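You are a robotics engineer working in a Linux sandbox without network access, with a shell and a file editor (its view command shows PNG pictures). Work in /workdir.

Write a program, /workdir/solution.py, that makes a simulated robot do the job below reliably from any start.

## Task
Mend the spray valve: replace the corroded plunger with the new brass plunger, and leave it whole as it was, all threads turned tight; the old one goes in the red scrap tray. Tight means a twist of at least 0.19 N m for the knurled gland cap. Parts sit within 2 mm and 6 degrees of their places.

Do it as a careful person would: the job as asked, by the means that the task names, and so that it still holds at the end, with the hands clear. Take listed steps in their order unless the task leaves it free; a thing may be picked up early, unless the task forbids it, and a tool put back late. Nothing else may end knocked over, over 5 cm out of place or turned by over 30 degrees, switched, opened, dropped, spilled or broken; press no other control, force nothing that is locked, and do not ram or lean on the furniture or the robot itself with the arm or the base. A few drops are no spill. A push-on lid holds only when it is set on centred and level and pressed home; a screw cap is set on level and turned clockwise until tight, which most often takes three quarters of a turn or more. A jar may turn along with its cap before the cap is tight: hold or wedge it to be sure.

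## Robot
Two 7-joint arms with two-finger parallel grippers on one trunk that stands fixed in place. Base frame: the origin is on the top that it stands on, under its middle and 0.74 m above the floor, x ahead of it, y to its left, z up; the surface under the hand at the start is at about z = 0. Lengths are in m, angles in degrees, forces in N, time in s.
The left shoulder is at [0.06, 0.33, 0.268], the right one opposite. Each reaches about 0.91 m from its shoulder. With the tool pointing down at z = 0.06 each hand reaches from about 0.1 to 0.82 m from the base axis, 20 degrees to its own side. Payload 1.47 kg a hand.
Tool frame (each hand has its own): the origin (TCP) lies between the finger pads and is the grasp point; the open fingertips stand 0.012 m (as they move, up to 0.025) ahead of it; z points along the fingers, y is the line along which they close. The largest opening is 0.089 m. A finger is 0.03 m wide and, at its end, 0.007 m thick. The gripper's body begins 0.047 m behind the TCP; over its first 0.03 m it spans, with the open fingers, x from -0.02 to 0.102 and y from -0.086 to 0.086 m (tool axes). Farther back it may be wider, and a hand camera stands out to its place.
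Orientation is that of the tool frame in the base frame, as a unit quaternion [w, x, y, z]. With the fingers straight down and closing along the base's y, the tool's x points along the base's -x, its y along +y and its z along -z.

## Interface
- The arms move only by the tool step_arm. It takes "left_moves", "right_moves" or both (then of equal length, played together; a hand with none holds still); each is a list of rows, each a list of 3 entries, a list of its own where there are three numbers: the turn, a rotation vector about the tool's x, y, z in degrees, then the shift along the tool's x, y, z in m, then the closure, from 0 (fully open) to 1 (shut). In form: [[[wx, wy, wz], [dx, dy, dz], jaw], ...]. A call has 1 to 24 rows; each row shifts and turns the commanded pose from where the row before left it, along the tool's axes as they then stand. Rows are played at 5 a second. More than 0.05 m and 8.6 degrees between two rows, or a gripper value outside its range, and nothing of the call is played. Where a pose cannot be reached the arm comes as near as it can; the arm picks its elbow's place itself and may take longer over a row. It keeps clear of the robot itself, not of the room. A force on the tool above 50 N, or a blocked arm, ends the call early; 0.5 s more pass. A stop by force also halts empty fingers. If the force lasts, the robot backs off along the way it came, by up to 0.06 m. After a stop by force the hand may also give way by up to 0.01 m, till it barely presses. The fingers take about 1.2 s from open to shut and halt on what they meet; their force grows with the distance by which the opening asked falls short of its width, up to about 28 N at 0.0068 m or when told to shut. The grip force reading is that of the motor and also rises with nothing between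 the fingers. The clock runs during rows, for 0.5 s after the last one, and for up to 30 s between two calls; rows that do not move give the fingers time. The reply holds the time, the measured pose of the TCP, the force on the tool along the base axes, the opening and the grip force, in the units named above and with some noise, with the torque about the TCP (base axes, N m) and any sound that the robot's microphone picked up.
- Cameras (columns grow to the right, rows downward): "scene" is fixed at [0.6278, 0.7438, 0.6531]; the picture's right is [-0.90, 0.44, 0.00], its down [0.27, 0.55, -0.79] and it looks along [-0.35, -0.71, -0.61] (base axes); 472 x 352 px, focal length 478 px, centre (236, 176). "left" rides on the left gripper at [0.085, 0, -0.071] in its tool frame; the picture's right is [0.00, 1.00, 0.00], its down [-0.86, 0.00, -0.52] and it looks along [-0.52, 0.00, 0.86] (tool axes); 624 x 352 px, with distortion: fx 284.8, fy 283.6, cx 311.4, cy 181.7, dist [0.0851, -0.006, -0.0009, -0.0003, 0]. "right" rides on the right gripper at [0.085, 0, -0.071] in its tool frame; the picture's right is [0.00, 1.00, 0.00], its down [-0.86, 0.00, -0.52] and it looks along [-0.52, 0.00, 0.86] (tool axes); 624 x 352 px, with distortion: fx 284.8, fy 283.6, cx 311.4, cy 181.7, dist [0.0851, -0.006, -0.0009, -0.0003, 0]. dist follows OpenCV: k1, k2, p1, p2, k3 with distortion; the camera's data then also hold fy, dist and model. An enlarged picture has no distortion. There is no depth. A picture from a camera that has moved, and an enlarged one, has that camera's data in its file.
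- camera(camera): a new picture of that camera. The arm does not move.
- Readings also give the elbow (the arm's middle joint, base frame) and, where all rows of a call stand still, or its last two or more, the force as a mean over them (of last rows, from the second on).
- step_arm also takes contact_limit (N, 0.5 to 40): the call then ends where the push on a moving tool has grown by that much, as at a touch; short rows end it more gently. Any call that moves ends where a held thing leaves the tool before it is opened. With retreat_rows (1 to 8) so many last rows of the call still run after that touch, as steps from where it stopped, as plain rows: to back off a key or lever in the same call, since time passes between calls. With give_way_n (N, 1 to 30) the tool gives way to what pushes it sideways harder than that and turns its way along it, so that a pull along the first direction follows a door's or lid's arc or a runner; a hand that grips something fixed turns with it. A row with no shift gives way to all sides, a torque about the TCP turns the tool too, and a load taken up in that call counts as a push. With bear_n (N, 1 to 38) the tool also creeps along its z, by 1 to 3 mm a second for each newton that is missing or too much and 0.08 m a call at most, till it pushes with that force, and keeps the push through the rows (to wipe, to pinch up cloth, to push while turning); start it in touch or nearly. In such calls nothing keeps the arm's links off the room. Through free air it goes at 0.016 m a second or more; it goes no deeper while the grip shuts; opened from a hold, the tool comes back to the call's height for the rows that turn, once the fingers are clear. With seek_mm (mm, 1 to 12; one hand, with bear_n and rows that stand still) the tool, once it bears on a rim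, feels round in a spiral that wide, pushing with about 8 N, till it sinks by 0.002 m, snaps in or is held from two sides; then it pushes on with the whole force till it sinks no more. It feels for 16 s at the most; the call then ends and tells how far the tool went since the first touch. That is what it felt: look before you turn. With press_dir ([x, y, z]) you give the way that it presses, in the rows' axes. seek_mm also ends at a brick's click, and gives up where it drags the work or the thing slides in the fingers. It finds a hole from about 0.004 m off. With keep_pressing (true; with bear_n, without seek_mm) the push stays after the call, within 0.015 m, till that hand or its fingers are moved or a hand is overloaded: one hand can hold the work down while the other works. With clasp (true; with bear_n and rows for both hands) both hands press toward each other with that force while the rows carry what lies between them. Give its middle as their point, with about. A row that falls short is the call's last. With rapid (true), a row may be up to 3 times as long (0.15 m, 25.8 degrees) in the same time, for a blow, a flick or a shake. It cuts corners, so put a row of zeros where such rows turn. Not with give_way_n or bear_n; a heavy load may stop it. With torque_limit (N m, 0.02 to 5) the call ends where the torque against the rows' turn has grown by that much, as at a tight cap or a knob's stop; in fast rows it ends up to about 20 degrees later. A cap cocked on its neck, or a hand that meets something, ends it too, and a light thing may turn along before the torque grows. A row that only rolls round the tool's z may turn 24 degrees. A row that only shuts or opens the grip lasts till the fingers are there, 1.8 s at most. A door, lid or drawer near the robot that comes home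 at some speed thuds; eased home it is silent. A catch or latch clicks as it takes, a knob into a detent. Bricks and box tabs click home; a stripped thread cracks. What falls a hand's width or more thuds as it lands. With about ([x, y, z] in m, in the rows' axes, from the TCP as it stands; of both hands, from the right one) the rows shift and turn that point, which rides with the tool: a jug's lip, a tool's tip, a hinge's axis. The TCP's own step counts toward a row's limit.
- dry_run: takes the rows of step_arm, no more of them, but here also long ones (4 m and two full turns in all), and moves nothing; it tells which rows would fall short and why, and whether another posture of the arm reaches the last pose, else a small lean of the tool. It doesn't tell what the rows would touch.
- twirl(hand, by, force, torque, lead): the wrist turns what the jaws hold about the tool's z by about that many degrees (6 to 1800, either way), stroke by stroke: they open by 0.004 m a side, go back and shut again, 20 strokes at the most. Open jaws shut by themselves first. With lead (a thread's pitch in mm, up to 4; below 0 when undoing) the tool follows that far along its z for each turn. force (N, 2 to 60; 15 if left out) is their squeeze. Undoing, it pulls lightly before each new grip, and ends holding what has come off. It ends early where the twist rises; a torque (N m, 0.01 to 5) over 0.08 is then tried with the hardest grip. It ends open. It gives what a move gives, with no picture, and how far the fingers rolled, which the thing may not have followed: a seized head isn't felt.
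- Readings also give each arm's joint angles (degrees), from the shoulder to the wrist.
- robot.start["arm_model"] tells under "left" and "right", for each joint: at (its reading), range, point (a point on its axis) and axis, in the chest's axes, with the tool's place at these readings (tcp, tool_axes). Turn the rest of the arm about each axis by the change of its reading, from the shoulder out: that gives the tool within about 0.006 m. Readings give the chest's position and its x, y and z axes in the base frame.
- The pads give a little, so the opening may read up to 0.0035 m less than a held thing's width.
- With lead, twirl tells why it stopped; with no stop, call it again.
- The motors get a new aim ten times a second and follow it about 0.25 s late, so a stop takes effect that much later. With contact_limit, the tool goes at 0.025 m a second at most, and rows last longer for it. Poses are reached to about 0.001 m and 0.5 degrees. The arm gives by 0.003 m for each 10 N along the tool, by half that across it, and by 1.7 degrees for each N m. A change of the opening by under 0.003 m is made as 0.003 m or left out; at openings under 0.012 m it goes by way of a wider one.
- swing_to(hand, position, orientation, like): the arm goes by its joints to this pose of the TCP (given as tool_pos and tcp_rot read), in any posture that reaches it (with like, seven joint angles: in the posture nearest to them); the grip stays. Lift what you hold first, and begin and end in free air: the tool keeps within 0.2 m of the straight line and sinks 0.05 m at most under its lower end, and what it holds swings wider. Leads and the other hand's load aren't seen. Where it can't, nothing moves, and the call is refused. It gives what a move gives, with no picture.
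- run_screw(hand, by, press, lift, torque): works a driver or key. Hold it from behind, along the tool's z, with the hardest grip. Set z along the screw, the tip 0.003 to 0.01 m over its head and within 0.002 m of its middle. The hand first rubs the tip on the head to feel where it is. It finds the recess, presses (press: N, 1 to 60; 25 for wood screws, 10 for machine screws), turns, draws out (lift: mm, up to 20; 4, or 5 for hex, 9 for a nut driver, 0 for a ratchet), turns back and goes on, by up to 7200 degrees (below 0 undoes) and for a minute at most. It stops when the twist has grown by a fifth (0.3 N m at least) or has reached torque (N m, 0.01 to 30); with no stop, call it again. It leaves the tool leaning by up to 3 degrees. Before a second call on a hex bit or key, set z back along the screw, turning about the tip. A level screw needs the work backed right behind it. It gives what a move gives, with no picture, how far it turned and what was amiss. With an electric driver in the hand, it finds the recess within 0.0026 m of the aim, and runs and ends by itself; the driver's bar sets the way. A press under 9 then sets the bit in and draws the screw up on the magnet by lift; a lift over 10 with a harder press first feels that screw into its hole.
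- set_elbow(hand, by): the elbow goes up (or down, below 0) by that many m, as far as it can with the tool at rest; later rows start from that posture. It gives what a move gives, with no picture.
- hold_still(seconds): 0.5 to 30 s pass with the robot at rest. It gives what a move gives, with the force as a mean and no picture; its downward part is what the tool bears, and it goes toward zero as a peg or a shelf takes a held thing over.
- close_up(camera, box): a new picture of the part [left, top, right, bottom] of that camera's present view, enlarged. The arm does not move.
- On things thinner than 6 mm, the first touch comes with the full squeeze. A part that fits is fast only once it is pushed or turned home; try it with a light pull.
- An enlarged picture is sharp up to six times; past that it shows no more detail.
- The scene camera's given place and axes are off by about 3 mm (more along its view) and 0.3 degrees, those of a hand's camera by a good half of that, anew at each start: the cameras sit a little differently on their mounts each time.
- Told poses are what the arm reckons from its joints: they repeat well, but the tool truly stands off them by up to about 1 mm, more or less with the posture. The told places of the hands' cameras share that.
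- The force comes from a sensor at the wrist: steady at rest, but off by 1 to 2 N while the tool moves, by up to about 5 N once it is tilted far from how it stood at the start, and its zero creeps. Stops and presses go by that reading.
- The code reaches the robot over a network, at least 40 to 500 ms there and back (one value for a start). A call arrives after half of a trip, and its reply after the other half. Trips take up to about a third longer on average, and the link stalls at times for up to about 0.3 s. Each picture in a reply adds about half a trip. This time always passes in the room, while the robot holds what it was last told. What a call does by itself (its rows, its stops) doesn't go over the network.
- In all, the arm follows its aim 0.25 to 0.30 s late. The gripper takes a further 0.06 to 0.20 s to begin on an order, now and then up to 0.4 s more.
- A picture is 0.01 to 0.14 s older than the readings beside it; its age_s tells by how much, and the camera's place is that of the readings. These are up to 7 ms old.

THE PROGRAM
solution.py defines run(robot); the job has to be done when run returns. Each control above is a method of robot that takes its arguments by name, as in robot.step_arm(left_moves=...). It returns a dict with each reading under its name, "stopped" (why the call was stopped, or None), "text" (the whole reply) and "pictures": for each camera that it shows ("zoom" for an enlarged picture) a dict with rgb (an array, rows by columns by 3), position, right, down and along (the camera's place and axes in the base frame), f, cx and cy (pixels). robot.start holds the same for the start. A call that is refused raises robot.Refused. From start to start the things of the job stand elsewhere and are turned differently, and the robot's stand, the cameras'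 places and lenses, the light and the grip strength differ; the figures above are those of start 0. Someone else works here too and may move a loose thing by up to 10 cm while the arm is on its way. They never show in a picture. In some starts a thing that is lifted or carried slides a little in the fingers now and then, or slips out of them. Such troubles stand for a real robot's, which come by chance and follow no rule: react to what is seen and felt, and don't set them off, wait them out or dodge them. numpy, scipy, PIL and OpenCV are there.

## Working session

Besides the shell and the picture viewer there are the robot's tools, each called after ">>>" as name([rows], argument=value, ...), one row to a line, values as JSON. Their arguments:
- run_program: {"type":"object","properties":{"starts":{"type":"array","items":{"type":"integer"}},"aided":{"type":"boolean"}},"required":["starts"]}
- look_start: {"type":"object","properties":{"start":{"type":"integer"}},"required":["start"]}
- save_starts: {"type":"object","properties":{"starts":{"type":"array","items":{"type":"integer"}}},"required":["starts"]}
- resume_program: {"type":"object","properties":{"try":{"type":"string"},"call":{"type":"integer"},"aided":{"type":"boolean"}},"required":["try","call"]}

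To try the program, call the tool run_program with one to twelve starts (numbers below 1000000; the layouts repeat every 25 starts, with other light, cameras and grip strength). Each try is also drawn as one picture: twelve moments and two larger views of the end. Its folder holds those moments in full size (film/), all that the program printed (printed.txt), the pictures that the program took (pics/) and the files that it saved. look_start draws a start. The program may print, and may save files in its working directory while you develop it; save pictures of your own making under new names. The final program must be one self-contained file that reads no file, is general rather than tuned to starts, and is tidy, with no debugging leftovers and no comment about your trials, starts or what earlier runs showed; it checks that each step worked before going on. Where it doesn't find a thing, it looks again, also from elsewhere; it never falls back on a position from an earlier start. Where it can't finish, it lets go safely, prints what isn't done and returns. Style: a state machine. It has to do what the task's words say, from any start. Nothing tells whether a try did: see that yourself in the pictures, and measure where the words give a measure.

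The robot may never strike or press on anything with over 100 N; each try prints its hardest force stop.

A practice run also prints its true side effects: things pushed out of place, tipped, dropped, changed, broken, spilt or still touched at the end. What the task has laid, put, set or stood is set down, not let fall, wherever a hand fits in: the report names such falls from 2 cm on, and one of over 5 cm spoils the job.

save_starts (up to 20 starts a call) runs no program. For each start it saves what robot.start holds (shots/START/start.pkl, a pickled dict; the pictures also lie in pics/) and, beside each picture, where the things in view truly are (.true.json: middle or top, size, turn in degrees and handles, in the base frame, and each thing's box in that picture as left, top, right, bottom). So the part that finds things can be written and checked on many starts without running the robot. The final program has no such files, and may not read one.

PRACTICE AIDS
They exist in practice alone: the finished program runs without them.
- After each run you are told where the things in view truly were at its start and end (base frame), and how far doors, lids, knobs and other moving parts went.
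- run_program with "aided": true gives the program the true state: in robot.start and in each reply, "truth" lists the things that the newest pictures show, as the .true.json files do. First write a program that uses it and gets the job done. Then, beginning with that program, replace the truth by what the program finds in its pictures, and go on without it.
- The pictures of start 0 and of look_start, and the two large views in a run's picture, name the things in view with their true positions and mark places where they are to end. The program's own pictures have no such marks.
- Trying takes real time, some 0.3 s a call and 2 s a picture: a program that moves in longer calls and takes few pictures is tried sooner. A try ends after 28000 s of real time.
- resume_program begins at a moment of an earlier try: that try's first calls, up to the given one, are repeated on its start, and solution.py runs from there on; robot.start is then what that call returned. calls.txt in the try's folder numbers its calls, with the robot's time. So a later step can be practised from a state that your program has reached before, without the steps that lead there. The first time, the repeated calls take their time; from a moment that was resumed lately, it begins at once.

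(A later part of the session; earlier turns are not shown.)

View /tmp/m_scene0.png

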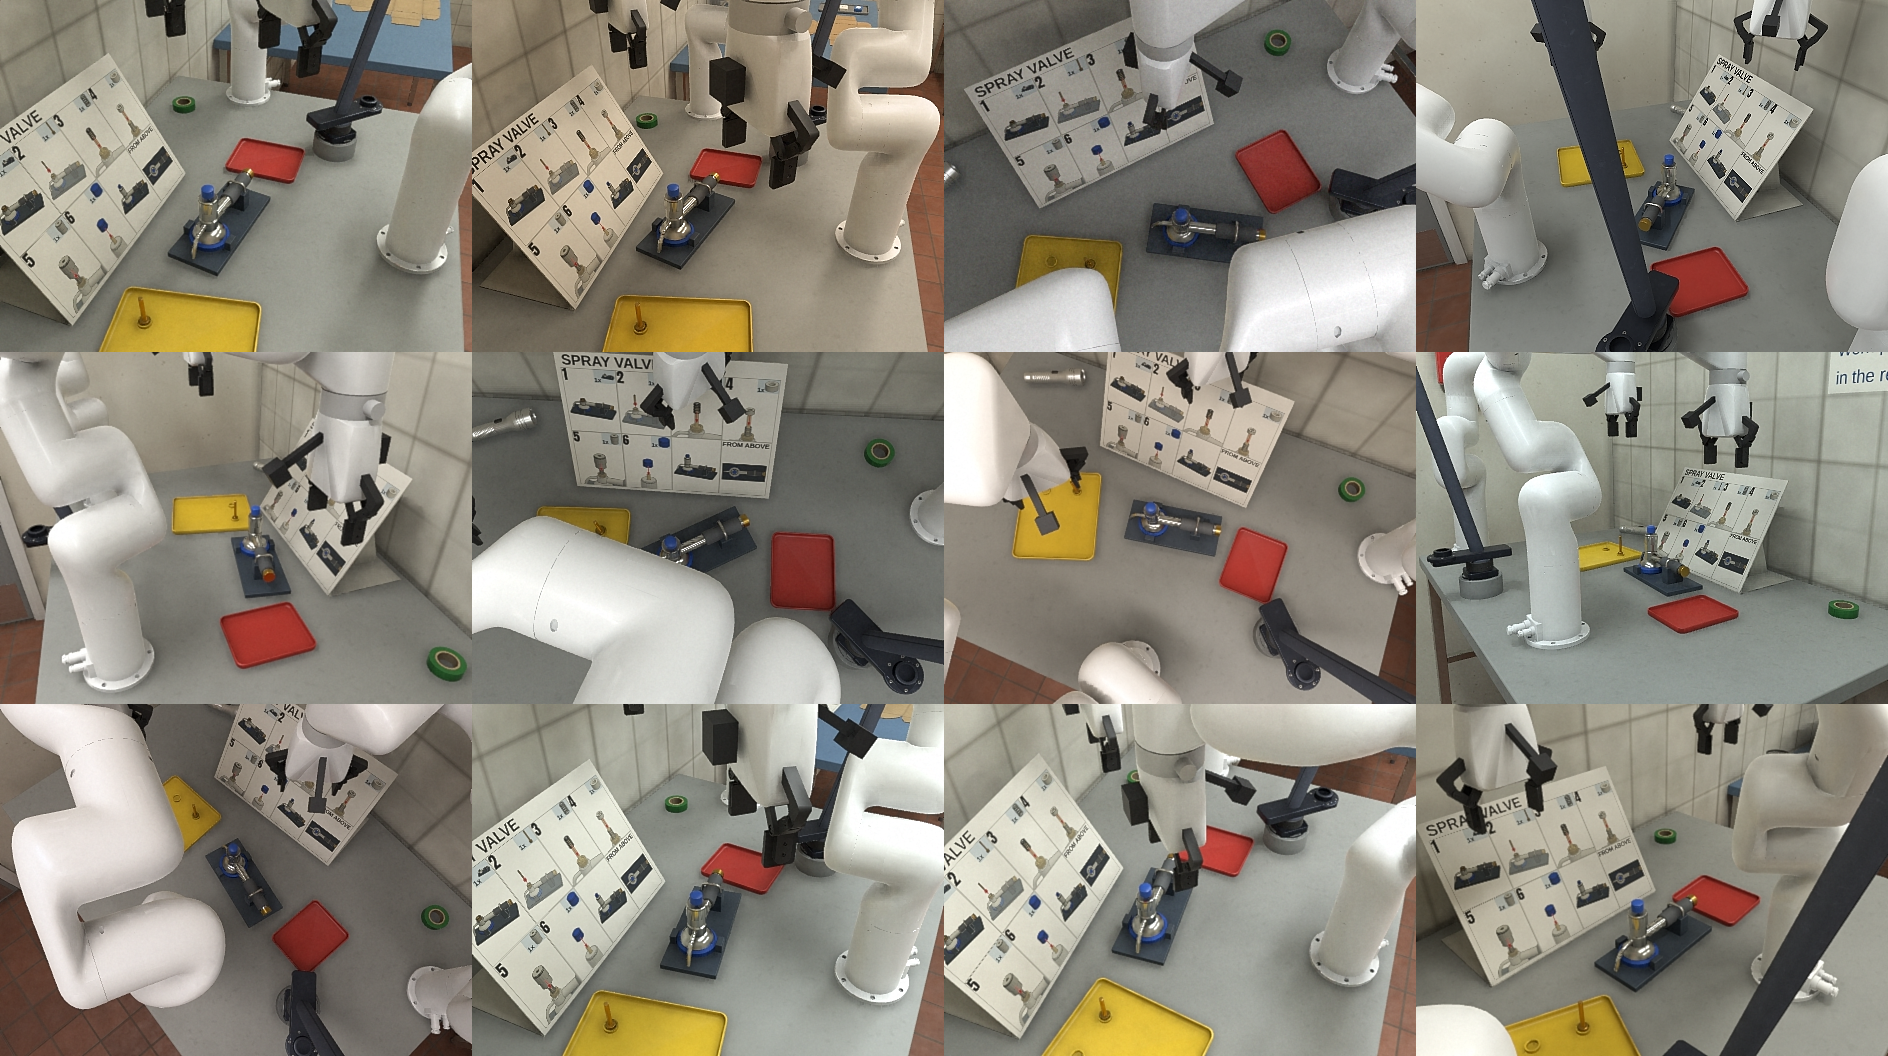

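View /tmp/m_scene1.png

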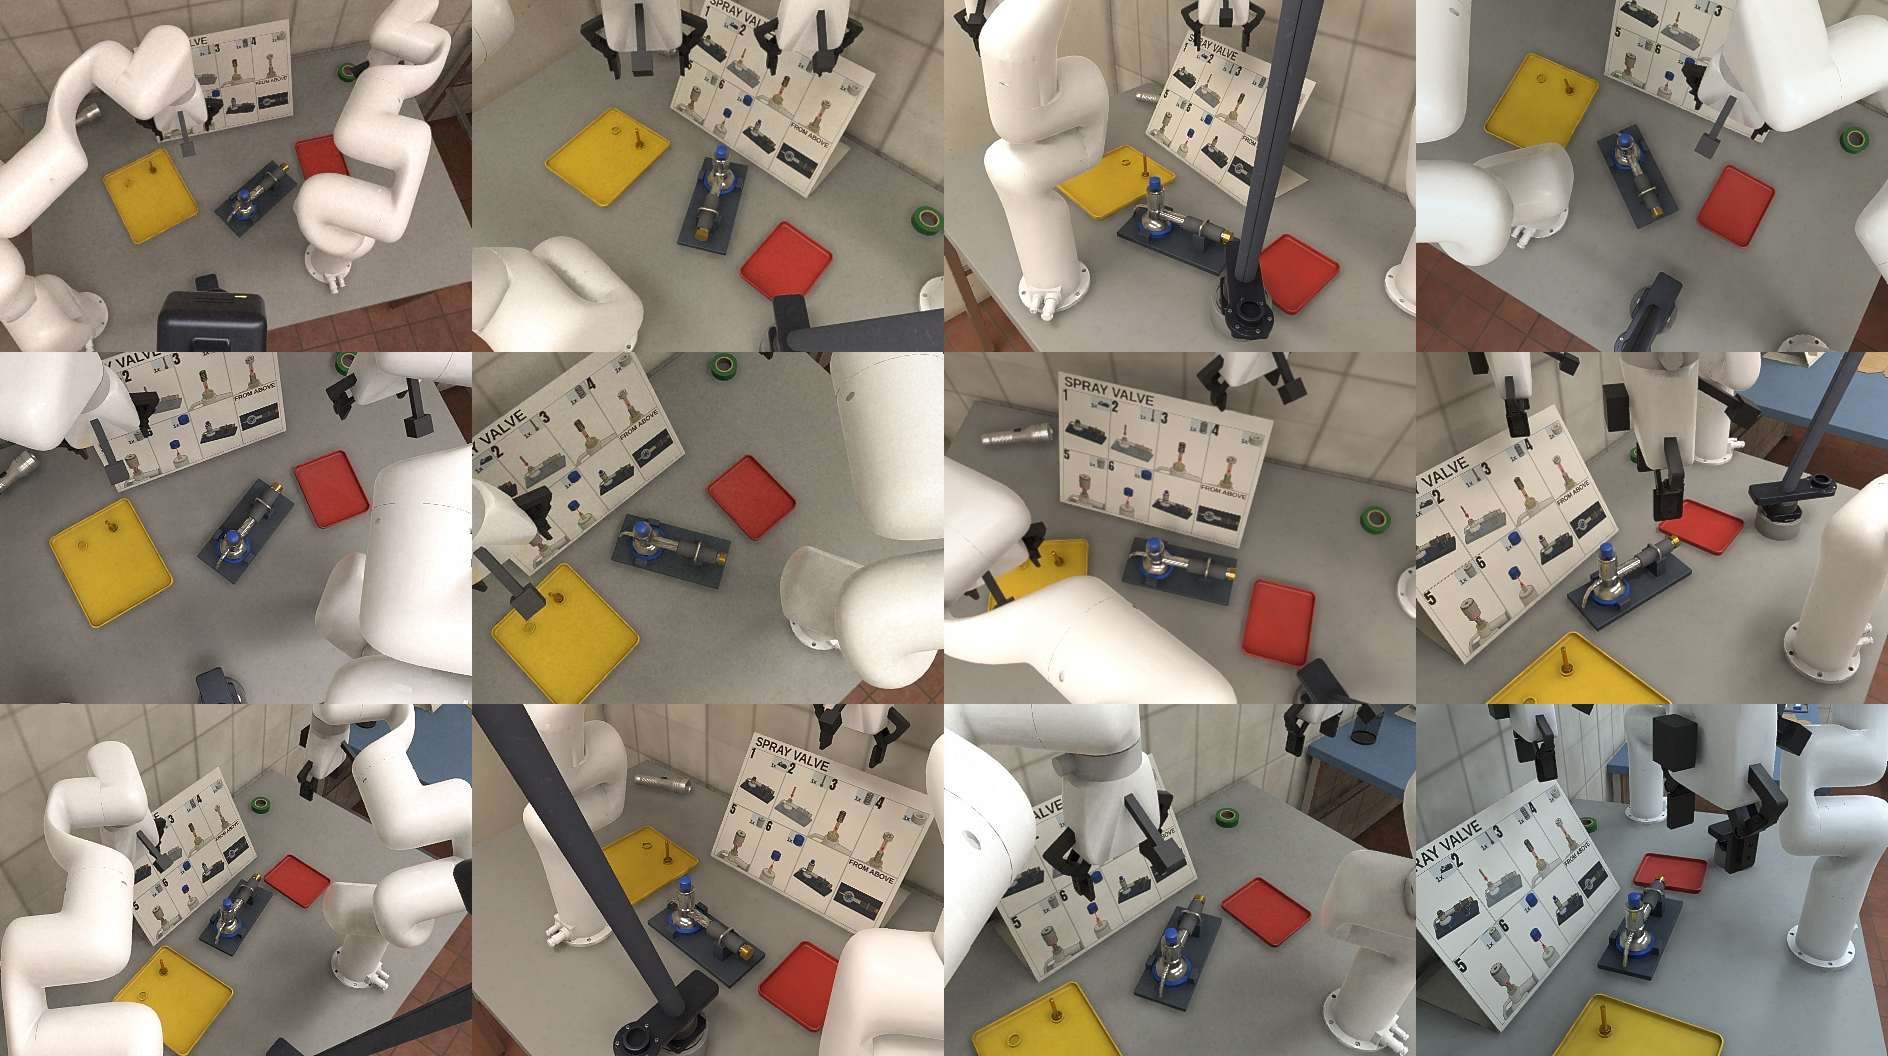

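```bash
cd /workdir; cat > solution.py <<'E'
import numpy as np
from scipy.spatial.transform import Rotation as Rot
def q_of(R):
    x,y,z,w=Rot.from_matrix(R).as_quat(); return [w,x,y,z]
def Rdown(yaw,pitch=0):
    return Rot.from_euler('z',yaw,degrees=True).as_matrix()@np.diag([-1.,1,-1])@Rot.from_euler('y',pitch,degrees=True).as_matrix()
def run(robot):
    r=robot.close_up(camera='scene',box=[160,160,280,280])
    print(r['text'], r.keys(), r['pictures'].keys(), {k:(v if k!='rgb' else v.shape) for k,v in r['pictures']['zoom'].items()})
    r=robot.close_up(camera='scene',box=[110,280,180,340])
    # leaflet
    yaw=-46
    R=Rdown(yaw)
    p=np.array([0.572,0.012,0])-0.10*np.array([np.cos(np.radians(yaw)),np.sin(np.radians(yaw)),0])
    p[2]=0.30
    r=robot.swing_to(hand='right',position=[0.35,-0.35,0.38],orientation=q_of(Rdown(0)))
    print(r['text'])
    r=robot.swing_to(hand='left',position=[0.45,0.14,0.30],orientation=q_of(Rdown(yaw,-15)))
    print(r['text'])
    r=robot.camera(camera='left')
    print(r['text'])
    for x in (100,240,380):
        for y in (20,150):
            robot.close_up(camera='left',box=[x,y,x+160,y+140])
E
```

```text
(no output)
```

>>> run_program(starts=[0], aided=true)

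```text
start 0: the program ran to its end; ended at 8 s after 11 calls; force stops 1, the hardest at 50 N; side effects: none; picture: runs/003_start0/film.png
truly, at the start (base frame, m): clamped spray head middle [0.351, 0.125, 0.041], turned -143.0 degrees; new brass plunger middle [0.554, 0.271, 0.035], turned -125.0 degrees; blue push cap middle [0.391, 0.155, 0.129], turned -143.0 degrees; knurled gland cap middle [0.391, 0.155, 0.094], turned -143.0 degrees; valve scrap top [0.17, -0.028, 0.004], turned -135.0 degrees; spray valve leaflet middle [0.572, 0.012, 0.133], turned -136.0 degrees; red scrap tray middle [0.17, -0.028, 0.007], turned -135.0 degrees
truly, at the end (base frame, m): clamped spray head middle [0.351, 0.125, 0.041], turned -143.0 degrees; new brass plunger middle [0.554, 0.271, 0.035], turned -125.0 degrees; blue push cap middle [0.391, 0.155, 0.129], turned -143.0 degrees; knurled gland cap middle [0.391, 0.155, 0.094], turned -143.0 degrees; valve scrap top [0.17, -0.028, 0.004], turned -135.0 degrees; spray valve leaflet middle [0.572, 0.012, 0.133], turned -136.0 degrees; yellow parts tray middle [0.524, 0.341, 0.007], turned -125.0 degrees; insulating tape middle [0.248, -0.346, 0.01], turned -135.0 degrees; red scrap tray middle [0.17, -0.028, 0.007], turned -135.0 degrees
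2.93 times; it has an f, cx and cy of its own dict_keys(['stopped', 'text', '2.93 times; it has an f, cx and cy of its own', 'truth', 'pictures']) dict_keys(['zoom']) {'position': array([0.6278, 0.7438, 0.6531]), 'right': array([-0.8979,  0.4403,  0.    ]), 'down': array([ 0.2681,  0.5466, -0.7933]), 'along': array([-0.3493, -0.7123, -0.6088]), 'f': 1402.2, 'cx': 282.9, 'cy': 46.9, 'age_s': 0.107, 'rgb': (352, 472, 3)}
clock: 1.8
left_tool_pos: [0.3065, 0.2438, 0.4]
left_tcp_rot: [0.0, 0.0, 1.0, 0.0]
left_force: [0.1, 0.1, 0.2]
left_torque: [-0.01, 0.01, 0.0]
left_opening: 0.0889
left_gripper_force: 0.0
left_joint angles: [56.5, -43.9, -20.5, 121.7, -14.3, 100.0, -141.1]
left_elbow: [-0.0169, 0.4799, 0.513]
right_tool_pos: [0.366, -0.2907, 0.4095]
right_tcp_rot: [0.031, 0.003, 0.999, -0.02]
right_force: [-3.3, 0.7, 0.1]
right_torque: [-0.04, -0.27, -0.25]
right_opening: 0.0889
right_gripper_force: 0.1
right_joint angles: [45.9, -36.9, -22.1, 116.8, -16.9, 95.6, -154.0]
right_elbow: [-0.0209, -0.442, 0.5321]
chest position: [0.0001, -0.0001, 0.268]
chest axes: [[1.0, -0.0001, 0.0], [0.0001, 1.0, 0.0], [0.0, 0.0, 1.0]]
stops so far: 1, the hardest at 50 N
stopped (right hand): the force on the tool passed its limit at 50 N (the readings are from after the stop); the commanded pose is now the measured one
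clock: 7.8
left_tool_pos: [0.45, 0.1397, 0.2999]
left_tcp_rot: [0.121, 0.386, 0.913, -0.05]
left_force: [0.1, 0.0, 0.2]
left_torque: [0.0, 0.02, 0.01]
left_opening: 0.0889
left_gripper_force: 0.1
left_joint angles: [-42.0, -35.8, 51.9, 126.5, 39.8, 68.9, 129.0]
left_elbow: [-0.0201, 0.202, 0.5251]
right_tool_pos: [0.3661, -0.2905, 0.4097]
right_tcp_rot: [0.031, 0.002, 0.999, -0.02]
right_force: [-1.0, 0.7, 0.2]
right_torque: [-0.1, -0.08, -0.09]
right_opening: 0.0889
right_gripper_force: 0.0
right_joint angles: [45.9, -36.9, -22.1, 116.8, -16.8, 95.6, -154.1]
right_elbow: [-0.0209, -0.442, 0.5321]
chest position: [0.0001, -0.0, 0.268]
chest axes: [[1.0, 0.0, 0.0], [0.0, 1.0, 0.0], [0.0, 0.0, 1.0]]
stops so far: 1, the hardest at 50 N
taken
```

View /workdir/runs/003_start0/film.png

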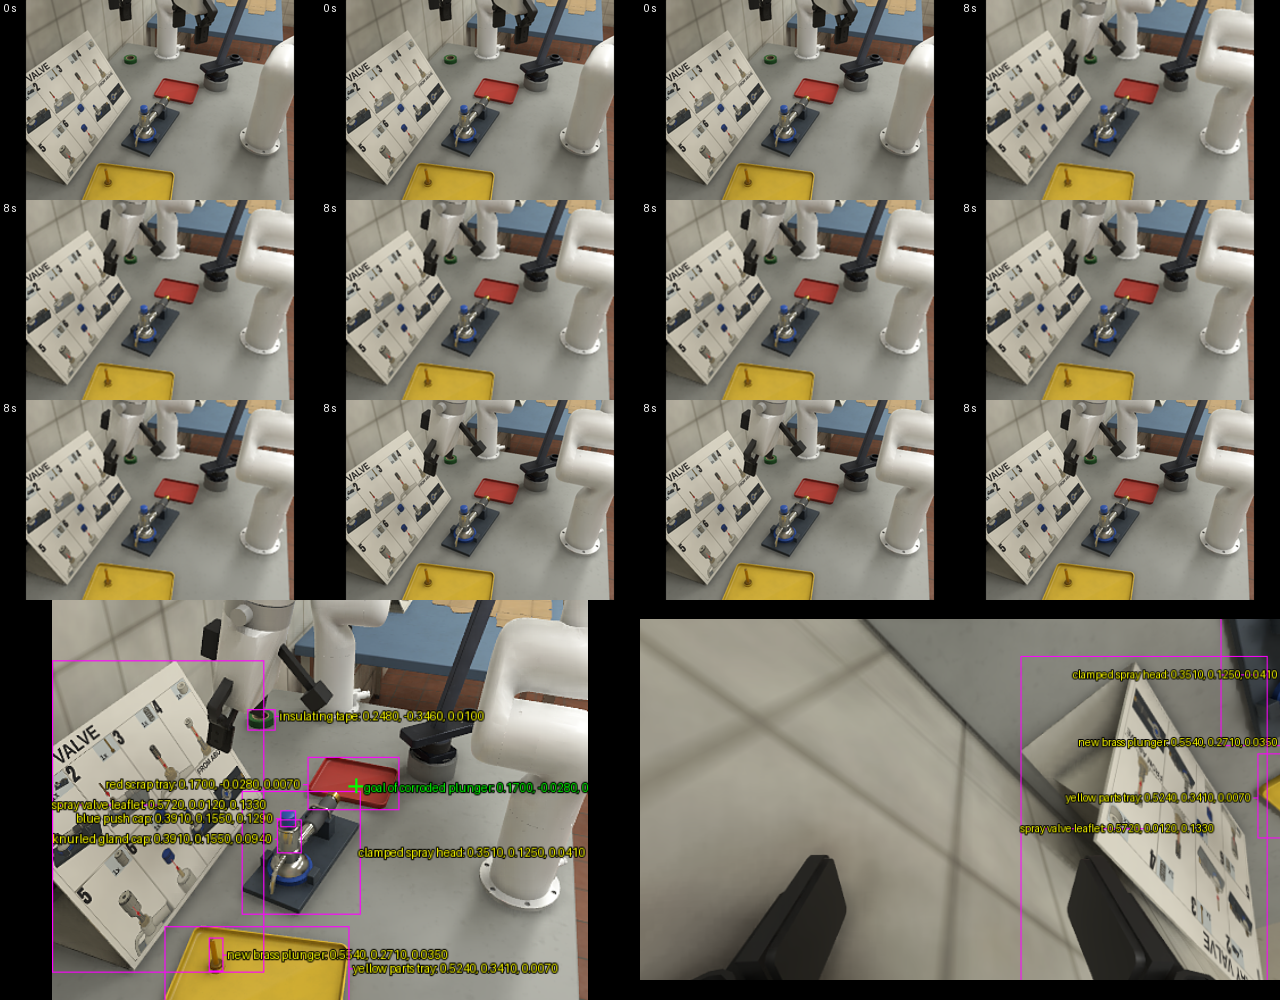

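```bash
cd /workdir; ls -R runs/003_start0; cat runs/003_start0/calls.txt
```

```text
runs/003_start0:
calls.txt
film
film.png
pics
printed.txt
solution.py

runs/003_start0/film:
00_0s.png
01_0s.png
02_0s.png
03_8s.png
04_8s.png
05_8s.png
06_8s.png
07_8s.png
08_8s.png
09_8s.png
10_8s.png
11_8s.png

runs/003_start0/pics:
000_left.json
000_left.png
000_right.json
000_right.png
000_scene.json
000_scene.png
001_zoom.json
001_zoom.png
002_zoom.json
002_zoom.png
006_left.json
006_left.png
007_zoom.json
007_zoom.png
008_zoom.json
008_zoom.png
009_zoom.json
009_zoom.png
010_zoom.json
010_zoom.png
011_zoom.json
011_zoom.png
012_zoom.json
012_zoom.png
1 0.1 s close_up
2 0.1 s close_up
3 1.8 s swing_to
4 7.8 s swing_to
5 7.9 s camera
6 8.0 s close_up
7 8.1 s close_up
8 8.1 s close_up
9 8.2 s close_up
10 8.3 s close_up
11 8.4 s close_up
```

```bash
cd /workdir; cat > mont.py <<'E'
import sys
from PIL import Image, ImageDraw
out=sys.argv[1]; n=int(sys.argv[2]); fs=sys.argv[3:]
rot=out.endswith('r.png')
ims=[Image.open(f).convert('RGB') for f in fs]
if rot: ims=[i.rotate(180) for i in ims]
w=max(i.width for i in ims); h=max(i.height for i in ims)
M=Image.new('RGB',(w*n,h*((len(ims)+n-1)//n)))
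for k,i in enumerate(ims):
    ImageDraw.Draw(i).text((3,3),'/'.join(fs[k].split('/')[-3::2]),fill=(255,0,255))
    M.paste(i,(w*(k%n),h*(k//n)))
M.save(out)
E
cd runs/003_start0/pics; python3 ../../../mont.py /tmp/a.png 3 001_zoom.png 002_zoom.png 006_left.png;  python3 ../../../mont.py /tmp/br.png 3 012_zoom.png 010_zoom.png 008_zoom.png 011_zoom.png 009_zoom.png 007_zoom.png
```

```text
(no output)
```

View /tmp/a.png

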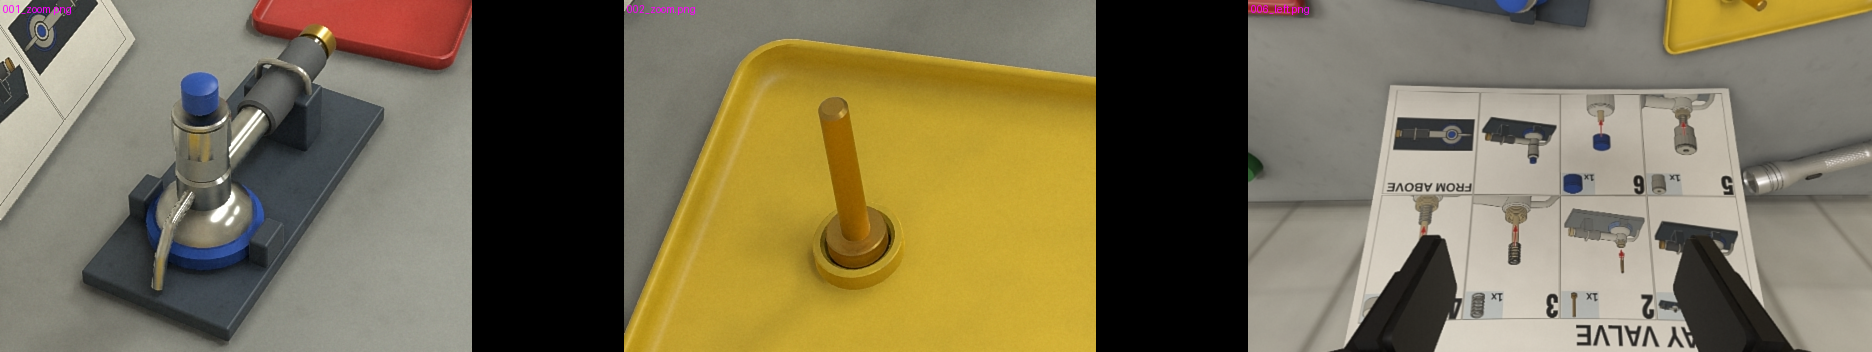

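View /tmp/br.png

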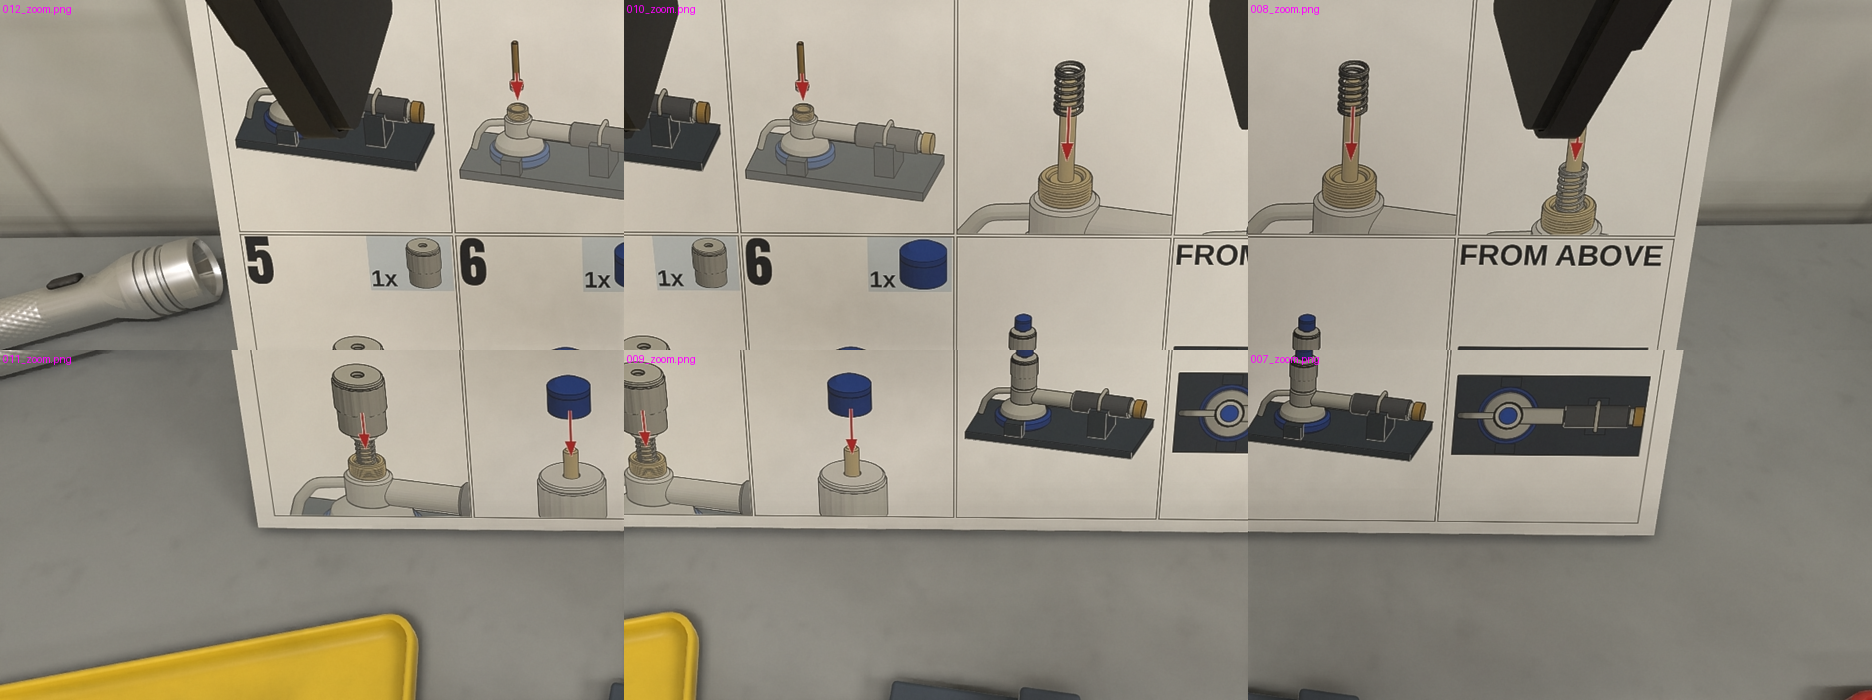

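```bash
cd /workdir; mkdir -p dev; cat > dev/xlib.py <<'E'
import numpy as np, time
from scipy.spatial.transform import Rotation as Rot
np.set_printoptions(precision=4,suppress=True,linewidth=200)
def q_of(R):
    x,y,z,w=Rot.from_matrix(R).as_quat(); return [float(v) for v in (w,x,y,z)]
def R_of(q):
    return Rot.from_quat([q[1],q[2],q[3],q[0]]).as_matrix()
def Rdown(yaw,pitch=0):
    return Rot.from_euler('z',yaw,degrees=True).as_matrix()@np.diag([-1.,1,-1])@Rot.from_euler('y',pitch,degrees=True).as_matrix()
def project(c,p):
    d=np.asarray(p)-c['position']; z=d@c['along']; x=d@c['right']/z; y=d@c['down']/z
    if 'dist' in c:
        k1,k2,p1,p2,k3=c['dist']; r2=x*x+y*y; g=1+k1*r2+k2*r2*r2
        x,y=x*g+2*p1*x*y+p2*(r2+2*x*x), y*g+p1*(r2+2*y*y)+2*p2*x*y
    return np.array([c['cx']+c['f']*x,c['cy']+c.get('fy',c['f'])*y])
class H:
    def __init__(s,robot,name,jaw=0.0):
        s.rb=robot; s.n=name; s.r=robot.start; s.jaw=jaw
    def upd(s,r,tag=''):
        s.r=r; n=s.n
        print(tag,'t',r['clock'],'p',r[n+'_tool_pos'],'F',r[n+'_force'],'T',r[n+'_torque'],'op',r[n+'_opening'],'gf',r[n+'_gripper_force'],'J',r[n+'_joint angles'],'STOP' if r['stopped'] else '',r['stopped'] or '')
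        ex=[l for l in r['text'].split('\n') if not l.startswith(('left_','right_','chest','clock'))]
        if ex: print('     ',ex, list(r.get('pictures',{}).keys()))
        return r
    @property
    def p(s): return np.array(s.r[s.n+'_tool_pos'])
    @property
    def R(s): return R_of(s.r[s.n+'_tcp_rot'])
    def rows(s,rows,tag='rows',**k):
        return s.upd(s.rb.step_arm(**{s.n+'_moves':rows},**k),tag)
    def goto(s,p=None,R=None,jaw=None,step=0.03,still=0,n=None,**k):
        p0,R0=s.p,s.R
        p=p0 if p is None else np.asarray(p,float); R=R0 if R is None else R
        if jaw is not None: s.jaw=jaw
        rv=Rot.from_matrix(R0.T@R).as_rotvec()
        n=n or int(max(1,np.ceil(np.linalg.norm(p-p0)/step),np.ceil(np.degrees(np.linalg.norm(rv))/8)))
        rows=[];Rc=R0
        for i in range(n):
            rows.append([list(map(float,np.degrees(rv/n))),list(map(float,Rc.T@(p-p0)/n)),s.jaw]); Rc=Rc@Rot.from_rotvec(rv/n).as_matrix()
        rows+=[[[0,0,0],[0,0,0],s.jaw]]*still
        for i in range(0,len(rows),24):
            r=s.rows(rows[i:i+24],'goto %s'%p,**k)
            if r['stopped']: break
        return r
    def dz(s,d,n=1,still=0,**k):
        return s.rows([[[0,0,0],[0,0,-d/n],s.jaw]]*n+[[[0,0,0],[0,0,0],s.jaw]]*still,'dz %g'%d,**k)
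    def grip(s,jaw,still=2):
        s.jaw=jaw
        return s.rows([[[0,0,0],[0,0,0],jaw]]*(1+still),'grip %g'%jaw)
    def width(s,w,still=2): return s.grip(float(np.clip(1-w/0.089,0,1)),still)
    def swing(s,p,R,**k):
        return s.upd(s.rb.swing_to(hand=s.n,position=list(map(float,p)),orientation=q_of(R),**k),'swing')
    def cam(s):
        R=s.R
        return dict(position=s.p+R@[0.085,0,-0.071],right=R[:,1],down=R@[-0.8552,0,-0.5183],along=R@[-0.5183,0,0.8552],f=284.8,fy=283.6,cx=311.4,cy=181.7,dist=[0.0851,-0.006,-0.0009,-0.0003,0])
    def zoom(s,p,half,cam=None):
        c=s.cam() if cam is None else cam
        u=project(c,p); h=half/np.linalg.norm(np.asarray(p)-c['position'])*c['f']
        W=624 if cam is None else 472
        box=[max(0,u[0]-h),max(0,u[1]-h),min(W,u[0]+h),min(352,u[1]+h)]
        r=s.rb.close_up(camera=s.n if cam is None else 'scene',box=[int(round(b)) for b in box])
        print('zoom',box,r['text'])
        return r
def truth(r):
    for t in r.get('truth',[]): print('   ',t)
E
cat > dev/x1.py <<'E'
def run(robot):
    L=H(robot,'left'); V=np.array([0.391,0.155,0])
    truth(robot.start)
    L.goto([0.40,0.19,0.33],Rdown(-46,-15))
    robot.camera(camera='left')
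    robot.close_up(camera='left',box=[120,130,300,290])
    L.goto([0.54,0.32,0.10],Rdown(-46))
    r=robot.camera(camera='left');truth(r)
    L.zoom([0.554,0.271,0.035],0.04)
    L.goto([0.54,0.32,0.2],Rdown(-46))
    L.goto(V+[0,0,0.2],Rdown(-46))
    L.goto(V+[0,0,0.16],Rdown(-46))
    robot.camera(camera='left')
    L.zoom(V+[0,0,0.115],0.035)
    L.width(0.04)
    L.goto(V+[0,0,0.14],Rdown(-46))
    L.zoom(V+[0,0,0.125],0.03)
    L.width(0.02)
    L.zoom(V+[0,0,0.125],0.03)
    L.zoom(V+[0,0,0.125],0.03,robot.start['pictures']['scene'])
    for i in range(8): L.dz(0.002,1,2)
    L.dz(0.03,2)
    r=robot.camera(camera='left');truth(r)
    L.zoom(L.p,0.03)
    L.zoom(V+[0,0,0.115],0.03)
    L.zoom(V+[0,0,0.145],0.05,robot.start['pictures']['scene'])
E
cat dev/xlib.py dev/x1.py > solution.py
```

```text
(no output)
```

>>> run_program(starts=[0], aided=true)

```text
start 0: the program ran to its end; ended at 26 s after 30 calls; force stops 0; side effects: valve button is still touched; picture: runs/004_start0/film.png
truly, at the start (base frame, m): clamped spray head middle [0.351, 0.125, 0.041], turned -143.0 degrees; new brass plunger middle [0.554, 0.271, 0.035], turned -125.0 degrees; blue push cap middle [0.391, 0.155, 0.129], turned -143.0 degrees; knurled gland cap middle [0.391, 0.155, 0.094], turned -143.0 degrees; valve scrap top [0.17, -0.028, 0.004], turned -135.0 degrees; spray valve leaflet middle [0.572, 0.012, 0.133], turned -136.0 degrees; red scrap tray middle [0.17, -0.028, 0.007], turned -135.0 degrees
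truly, at the end (base frame, m): clamped spray head middle [0.351, 0.125, 0.041], turned -143.0 degrees; new brass plunger middle [0.554, 0.271, 0.035], turned -125.0 degrees; blue push cap middle [0.391, 0.155, 0.174], turned -143.0 degrees; knurled gland cap middle [0.391, 0.155, 0.094], turned -143.0 degrees; corroded plunger middle [0.391, 0.155, 0.101], turned -143.0 degrees; valve scrap top [0.17, -0.028, 0.004], turned -135.0 degrees; spray valve leaflet middle [0.572, 0.012, 0.133], turned -136.0 degrees; yellow parts tray middle [0.524, 0.341, 0.007], turned -125.0 degrees; red scrap tray middle [0.17, -0.028, 0.007], turned -135.0 degrees
p [0.3914, 0.1547, 0.1545] F [0.1, 0.3, 0.1] T [-0.04, 0.01, -0.01] op 0.0215 gf 17.8 J [126.3, -93.3, -66.4, 135.5, -75.1, 108.6, -142.6]  
      ["left joints allow a turn about the tool's z of: [30.0, -360.0]"] []
dz 0.002 t 24.4 p [0.3911, 0.155, 0.1563] F [-0.1, 0.3, -0.1] T [-0.03, -0.02, -0.01] op 0.0215 gf 18.0 J [126.3, -93.1, -66.2, 135.4, -74.8, 108.7, -142.6]  
      ["left joints allow a turn about the tool's z of: [30.0, -360.0]"] []
dz 0.03 t 25.4 p [0.3908, 0.1552, 0.1864] F [-0.2, 0.4, 0.0] T [-0.05, -0.03, 0.0] op 0.0215 gf 17.8 J [127.9, -91.0, -62.1, 132.8, -71.0, 110.6, -142.2]  
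      ["left joints allow a turn about the tool's z of: [30.0, -360.0]"] []
    {'name': 'clamped spray head', 'centre': [0.351, 0.125, 0.041], 'size': [0.23, 0.104, 0.082], 'yaw': -143.0, 'tilt': 0, 'foot_top_z': [0.0, 0.082]}
    {'name': 'new brass plunger', 'centre': [0.554, 0.271, 0.035], 'size': [0.016, 0.016, 0.062], 'yaw': -125.0, 'tilt': 0, 'foot_top_z': [0.004, 0.066]}
    {'name': 'blue push cap', 'centre': [0.391, 0.155, 0.174], 'size': [0.022, 0.022, 0.018], 'yaw': -143.0, 'tilt': 0, 'foot_top_z': [0.165, 0.183]}
    {'name': 'knurled gland cap', 'centre': [0.391, 0.155, 0.094], 'size': [0.036, 0.036, 0.044], 'yaw': -143.0, 'tilt': 0, 'foot_top_z': [0.072, 0.116]}
    {'name': 'corroded plunger', 'centre': [0.391, 0.155, 0.101], 'size': [0.016, 0.016, 0.062], 'yaw': -143.0, 'tilt': 0, 'foot_top_z': [0.07, 0.132]}
    {'name': 'valve scrap', 'top': [0.17, -0.028, 0.004], 'size': [0.124, 0.154], 'yaw': -135.0}
    {'name': 'spray valve leaflet', 'centre': [0.572, 0.012, 0.133], 'size': [0.42, 0.193, 0.265], 'yaw': -136.0, 'tilt': 0, 'foot_top_z': [0.0, 0.265]}
    {'name': 'yellow parts tray', 'centre': [0.524, 0.341, 0.007], 'size': [0.2, 0.23, 0.014], 'yaw': -125.0, 'tilt': 0, 'foot_top_z': [0.0, 0.014]}
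    {'name': 'red scrap tray', 'centre': [0.17, -0.028, 0.007], 'size': [0.13, 0.16, 0.014], 'yaw': -135.0, 'tilt': 0, 'foot_top_z': [0.0, 0.014]}
zoom [np.float64(234.24462221249655), np.float64(202.5799491275306), np.float64(388.5353242663067), 352] 2.41 times; it has an f, cx and cy of its own
zoom [np.float64(260.25155943924756), np.float64(128.33948370060034), np.float64(363.2781274224649), np.float64(231.36605168381772)] 3.39 times; it has an f, cx and cy of its own
zoom [np.float64(179.13577636793178), np.float64(157.058661533084), np.float64(237.93230845862564), np.float64(215.85519362377786)] 5.97 times; it has an f, cx and cy of its own
```

```bash
cd /workdir/runs/004_start0; grep -v "{'name" printed.txt | grep -v "joints allow"; cd pics; python3 ../../../mont.py /tmp/a.png 3 $(ls *.png | grep -v ^000)
```

```text
goto [0.4  0.19 0.33] t 2.2 p [0.4001, 0.1897, 0.3296] F [-0.2, 0.1, 0.2] T [-0.01, -0.03, 0.02] op 0.0889 gf 0.0 J [80.0, -49.8, -42.0, 132.3, -31.8, 74.3, -175.2]  
goto [0.54 0.32 0.1 ] t 5.8 p [0.5402, 0.321, 0.099] F [0.2, 0.1, 0.0] T [-0.01, 0.03, 0.01] op 0.0889 gf 0.0 J [115.6, -105.4, -69.7, 118.0, -95.1, 114.7, -175.6]  
zoom [np.float64(211.06185872529443), np.float64(185.921577187359), np.float64(331.464076816888), np.float64(306.32379527895256)] 2.95 times; it has an f, cx and cy of its own
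goto [0.54 0.32 0.2 ] t 6.8 p [0.5401, 0.3209, 0.1001] F [-0.1, 0.2, 0.1] T [-0.02, -0.02, 0.0] op 0.0889 gf 0.0 J [115.5, -105.3, -69.6, 118.1, -95.1, 114.8, -175.5]  
goto [0.391 0.155 0.2  ] t 9.2 p [0.3912, 0.1542, 0.2004] F [0.0, 0.3, 0.1] T [-0.05, -0.01, 0.01] op 0.0889 gf 0.1 J [128.9, -89.3, -60.6, 130.9, -69.1, 111.4, -141.6]  
goto [0.391 0.155 0.16 ] t 10.2 p [0.3909, 0.155, 0.1595] F [0.0, -0.1, 0.2] T [0.02, -0.01, 0.0] op 0.0889 gf 0.0 J [126.8, -92.8, -65.7, 134.8, -74.1, 109.2, -142.5]  
zoom [np.float64(242.3325518180821), np.float64(138.27118359002162), np.float64(381.1705832832103), np.float64(277.10921505514983)] 2.52 times; it has an f, cx and cy of its own
grip 0.550562 t 12.3 p [0.3909, 0.1551, 0.1598] F [-0.1, 0.0, 0.2] T [0.01, -0.02, -0.01] op 0.0398 gf 0.1 J [126.7, -92.8, -65.7, 134.9, -74.1, 109.1, -142.5]  
goto [0.391 0.155 0.14 ] t 13.1 p [0.3914, 0.155, 0.1404] F [0.2, 0.0, 0.2] T [-0.01, 0.0, 0.0] op 0.0398 gf 0.1 J [125.5, -93.8, -68.5, 136.5, -76.7, 107.4, -142.8]  
zoom [np.float64(240.12937666873194), np.float64(178.0476011091392), np.float64(381.31908719201516), np.float64(319.23731163242246)] 2.52 times; it has an f, cx and cy of its own
grip 0.775281 t 14.8 p [0.3914, 0.1549, 0.1408] F [0.2, 0.5, 0.5] T [-0.08, 0.02, 0.0] op 0.0215 gf 18.2 J [125.4, -93.8, -68.5, 136.6, -76.7, 107.3, -142.8]  
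zoom [np.float64(240.35276363754576), np.float64(177.2326956888681), np.float64(381.3162639959901), np.float64(318.1961960473124)] 2.51 times; it has an f, cx and cy of its own
zoom [np.float64(191.57133024749814), np.float64(178.1416091573732), np.float64(226.3088377554259), np.float64(212.87911666530098)] 10.06 times; it has an f, cx and cy of its own
dz 0.002 t 16.1 p [0.3914, 0.1547, 0.1419] F [0.0, 0.1, 0.1] T [0.0, 0.0, 0.0] op 0.0215 gf 17.6 J [125.4, -93.7, -68.3, 136.5, -76.6, 107.4, -142.8]  
dz 0.002 t 17.3 p [0.3913, 0.1548, 0.1438] F [0.1, 0.2, 0.0] T [-0.02, 0.01, 0.0] op 0.0215 gf 18.4 J [125.5, -93.5, -68.1, 136.4, -76.3, 107.5, -142.8]  
dz 0.002 t 18.5 p [0.3913, 0.155, 0.146] F [0.0, 0.2, -0.2] T [-0.03, -0.01, -0.01] op 0.0215 gf 18.2 J [125.6, -93.3, -67.8, 136.2, -75.9, 107.5, -142.8]  
dz 0.002 t 19.7 p [0.3912, 0.1547, 0.1478] F [0.2, 0.4, 0.1] T [-0.06, 0.03, 0.0] op 0.0215 gf 17.7 J [125.7, -93.1, -67.5, 136.1, -75.7, 107.6, -142.8]  
dz 0.002 t 20.9 p [0.3912, 0.1548, 0.15] F [0.0, 0.0, -0.1] T [0.01, 0.0, -0.01] op 0.0215 gf 17.8 J [125.8, -93.0, -67.3, 135.9, -75.4, 107.7, -142.8]  
dz 0.002 t 22.0 p [0.3912, 0.1546, 0.152] F [-0.1, 0.3, 0.1] T [-0.06, -0.02, -0.01] op 0.0215 gf 18.3 J [125.8, -92.8, -67.0, 135.8, -75.1, 107.8, -142.7]  
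dz 0.002 t 23.2 p [0.3914, 0.1547, 0.1545] F [0.1, 0.3, 0.1] T [-0.04, 0.01, -0.01] op 0.0215 gf 17.8 J [126.3, -93.3, -66.4, 135.5, -75.1, 108.6, -142.6]  
dz 0.002 t 24.4 p [0.3911, 0.155, 0.1563] F [-0.1, 0.3, -0.1] T [-0.03, -0.02, -0.01] op 0.0215 gf 18.0 J [126.3, -93.1, -66.2, 135.4, -74.8, 108.7, -142.6]  
dz 0.03 t 25.4 p [0.3908, 0.1552, 0.1864] F [-0.2, 0.4, 0.0] T [-0.05, -0.03, 0.0] op 0.0215 gf 17.8 J [127.9, -91.0, -62.1, 132.8, -71.0, 110.6, -142.2]  
zoom [np.float64(234.24462221249655), np.float64(202.5799491275306), np.float64(388.5353242663067), 352] 2.41 times; it has an f, cx and cy of its own
zoom [np.float64(260.25155943924756), np.float64(128.33948370060034), np.float64(363.2781274224649), np.float64(231.36605168381772)] 3.39 times; it has an f, cx and cy of its own
zoom [np.float64(179.13577636793178), np.float64(157.058661533084), np.float64(237.93230845862564), np.float64(215.85519362377786)] 5.97 times; it has an f, cx and cy of its own
```

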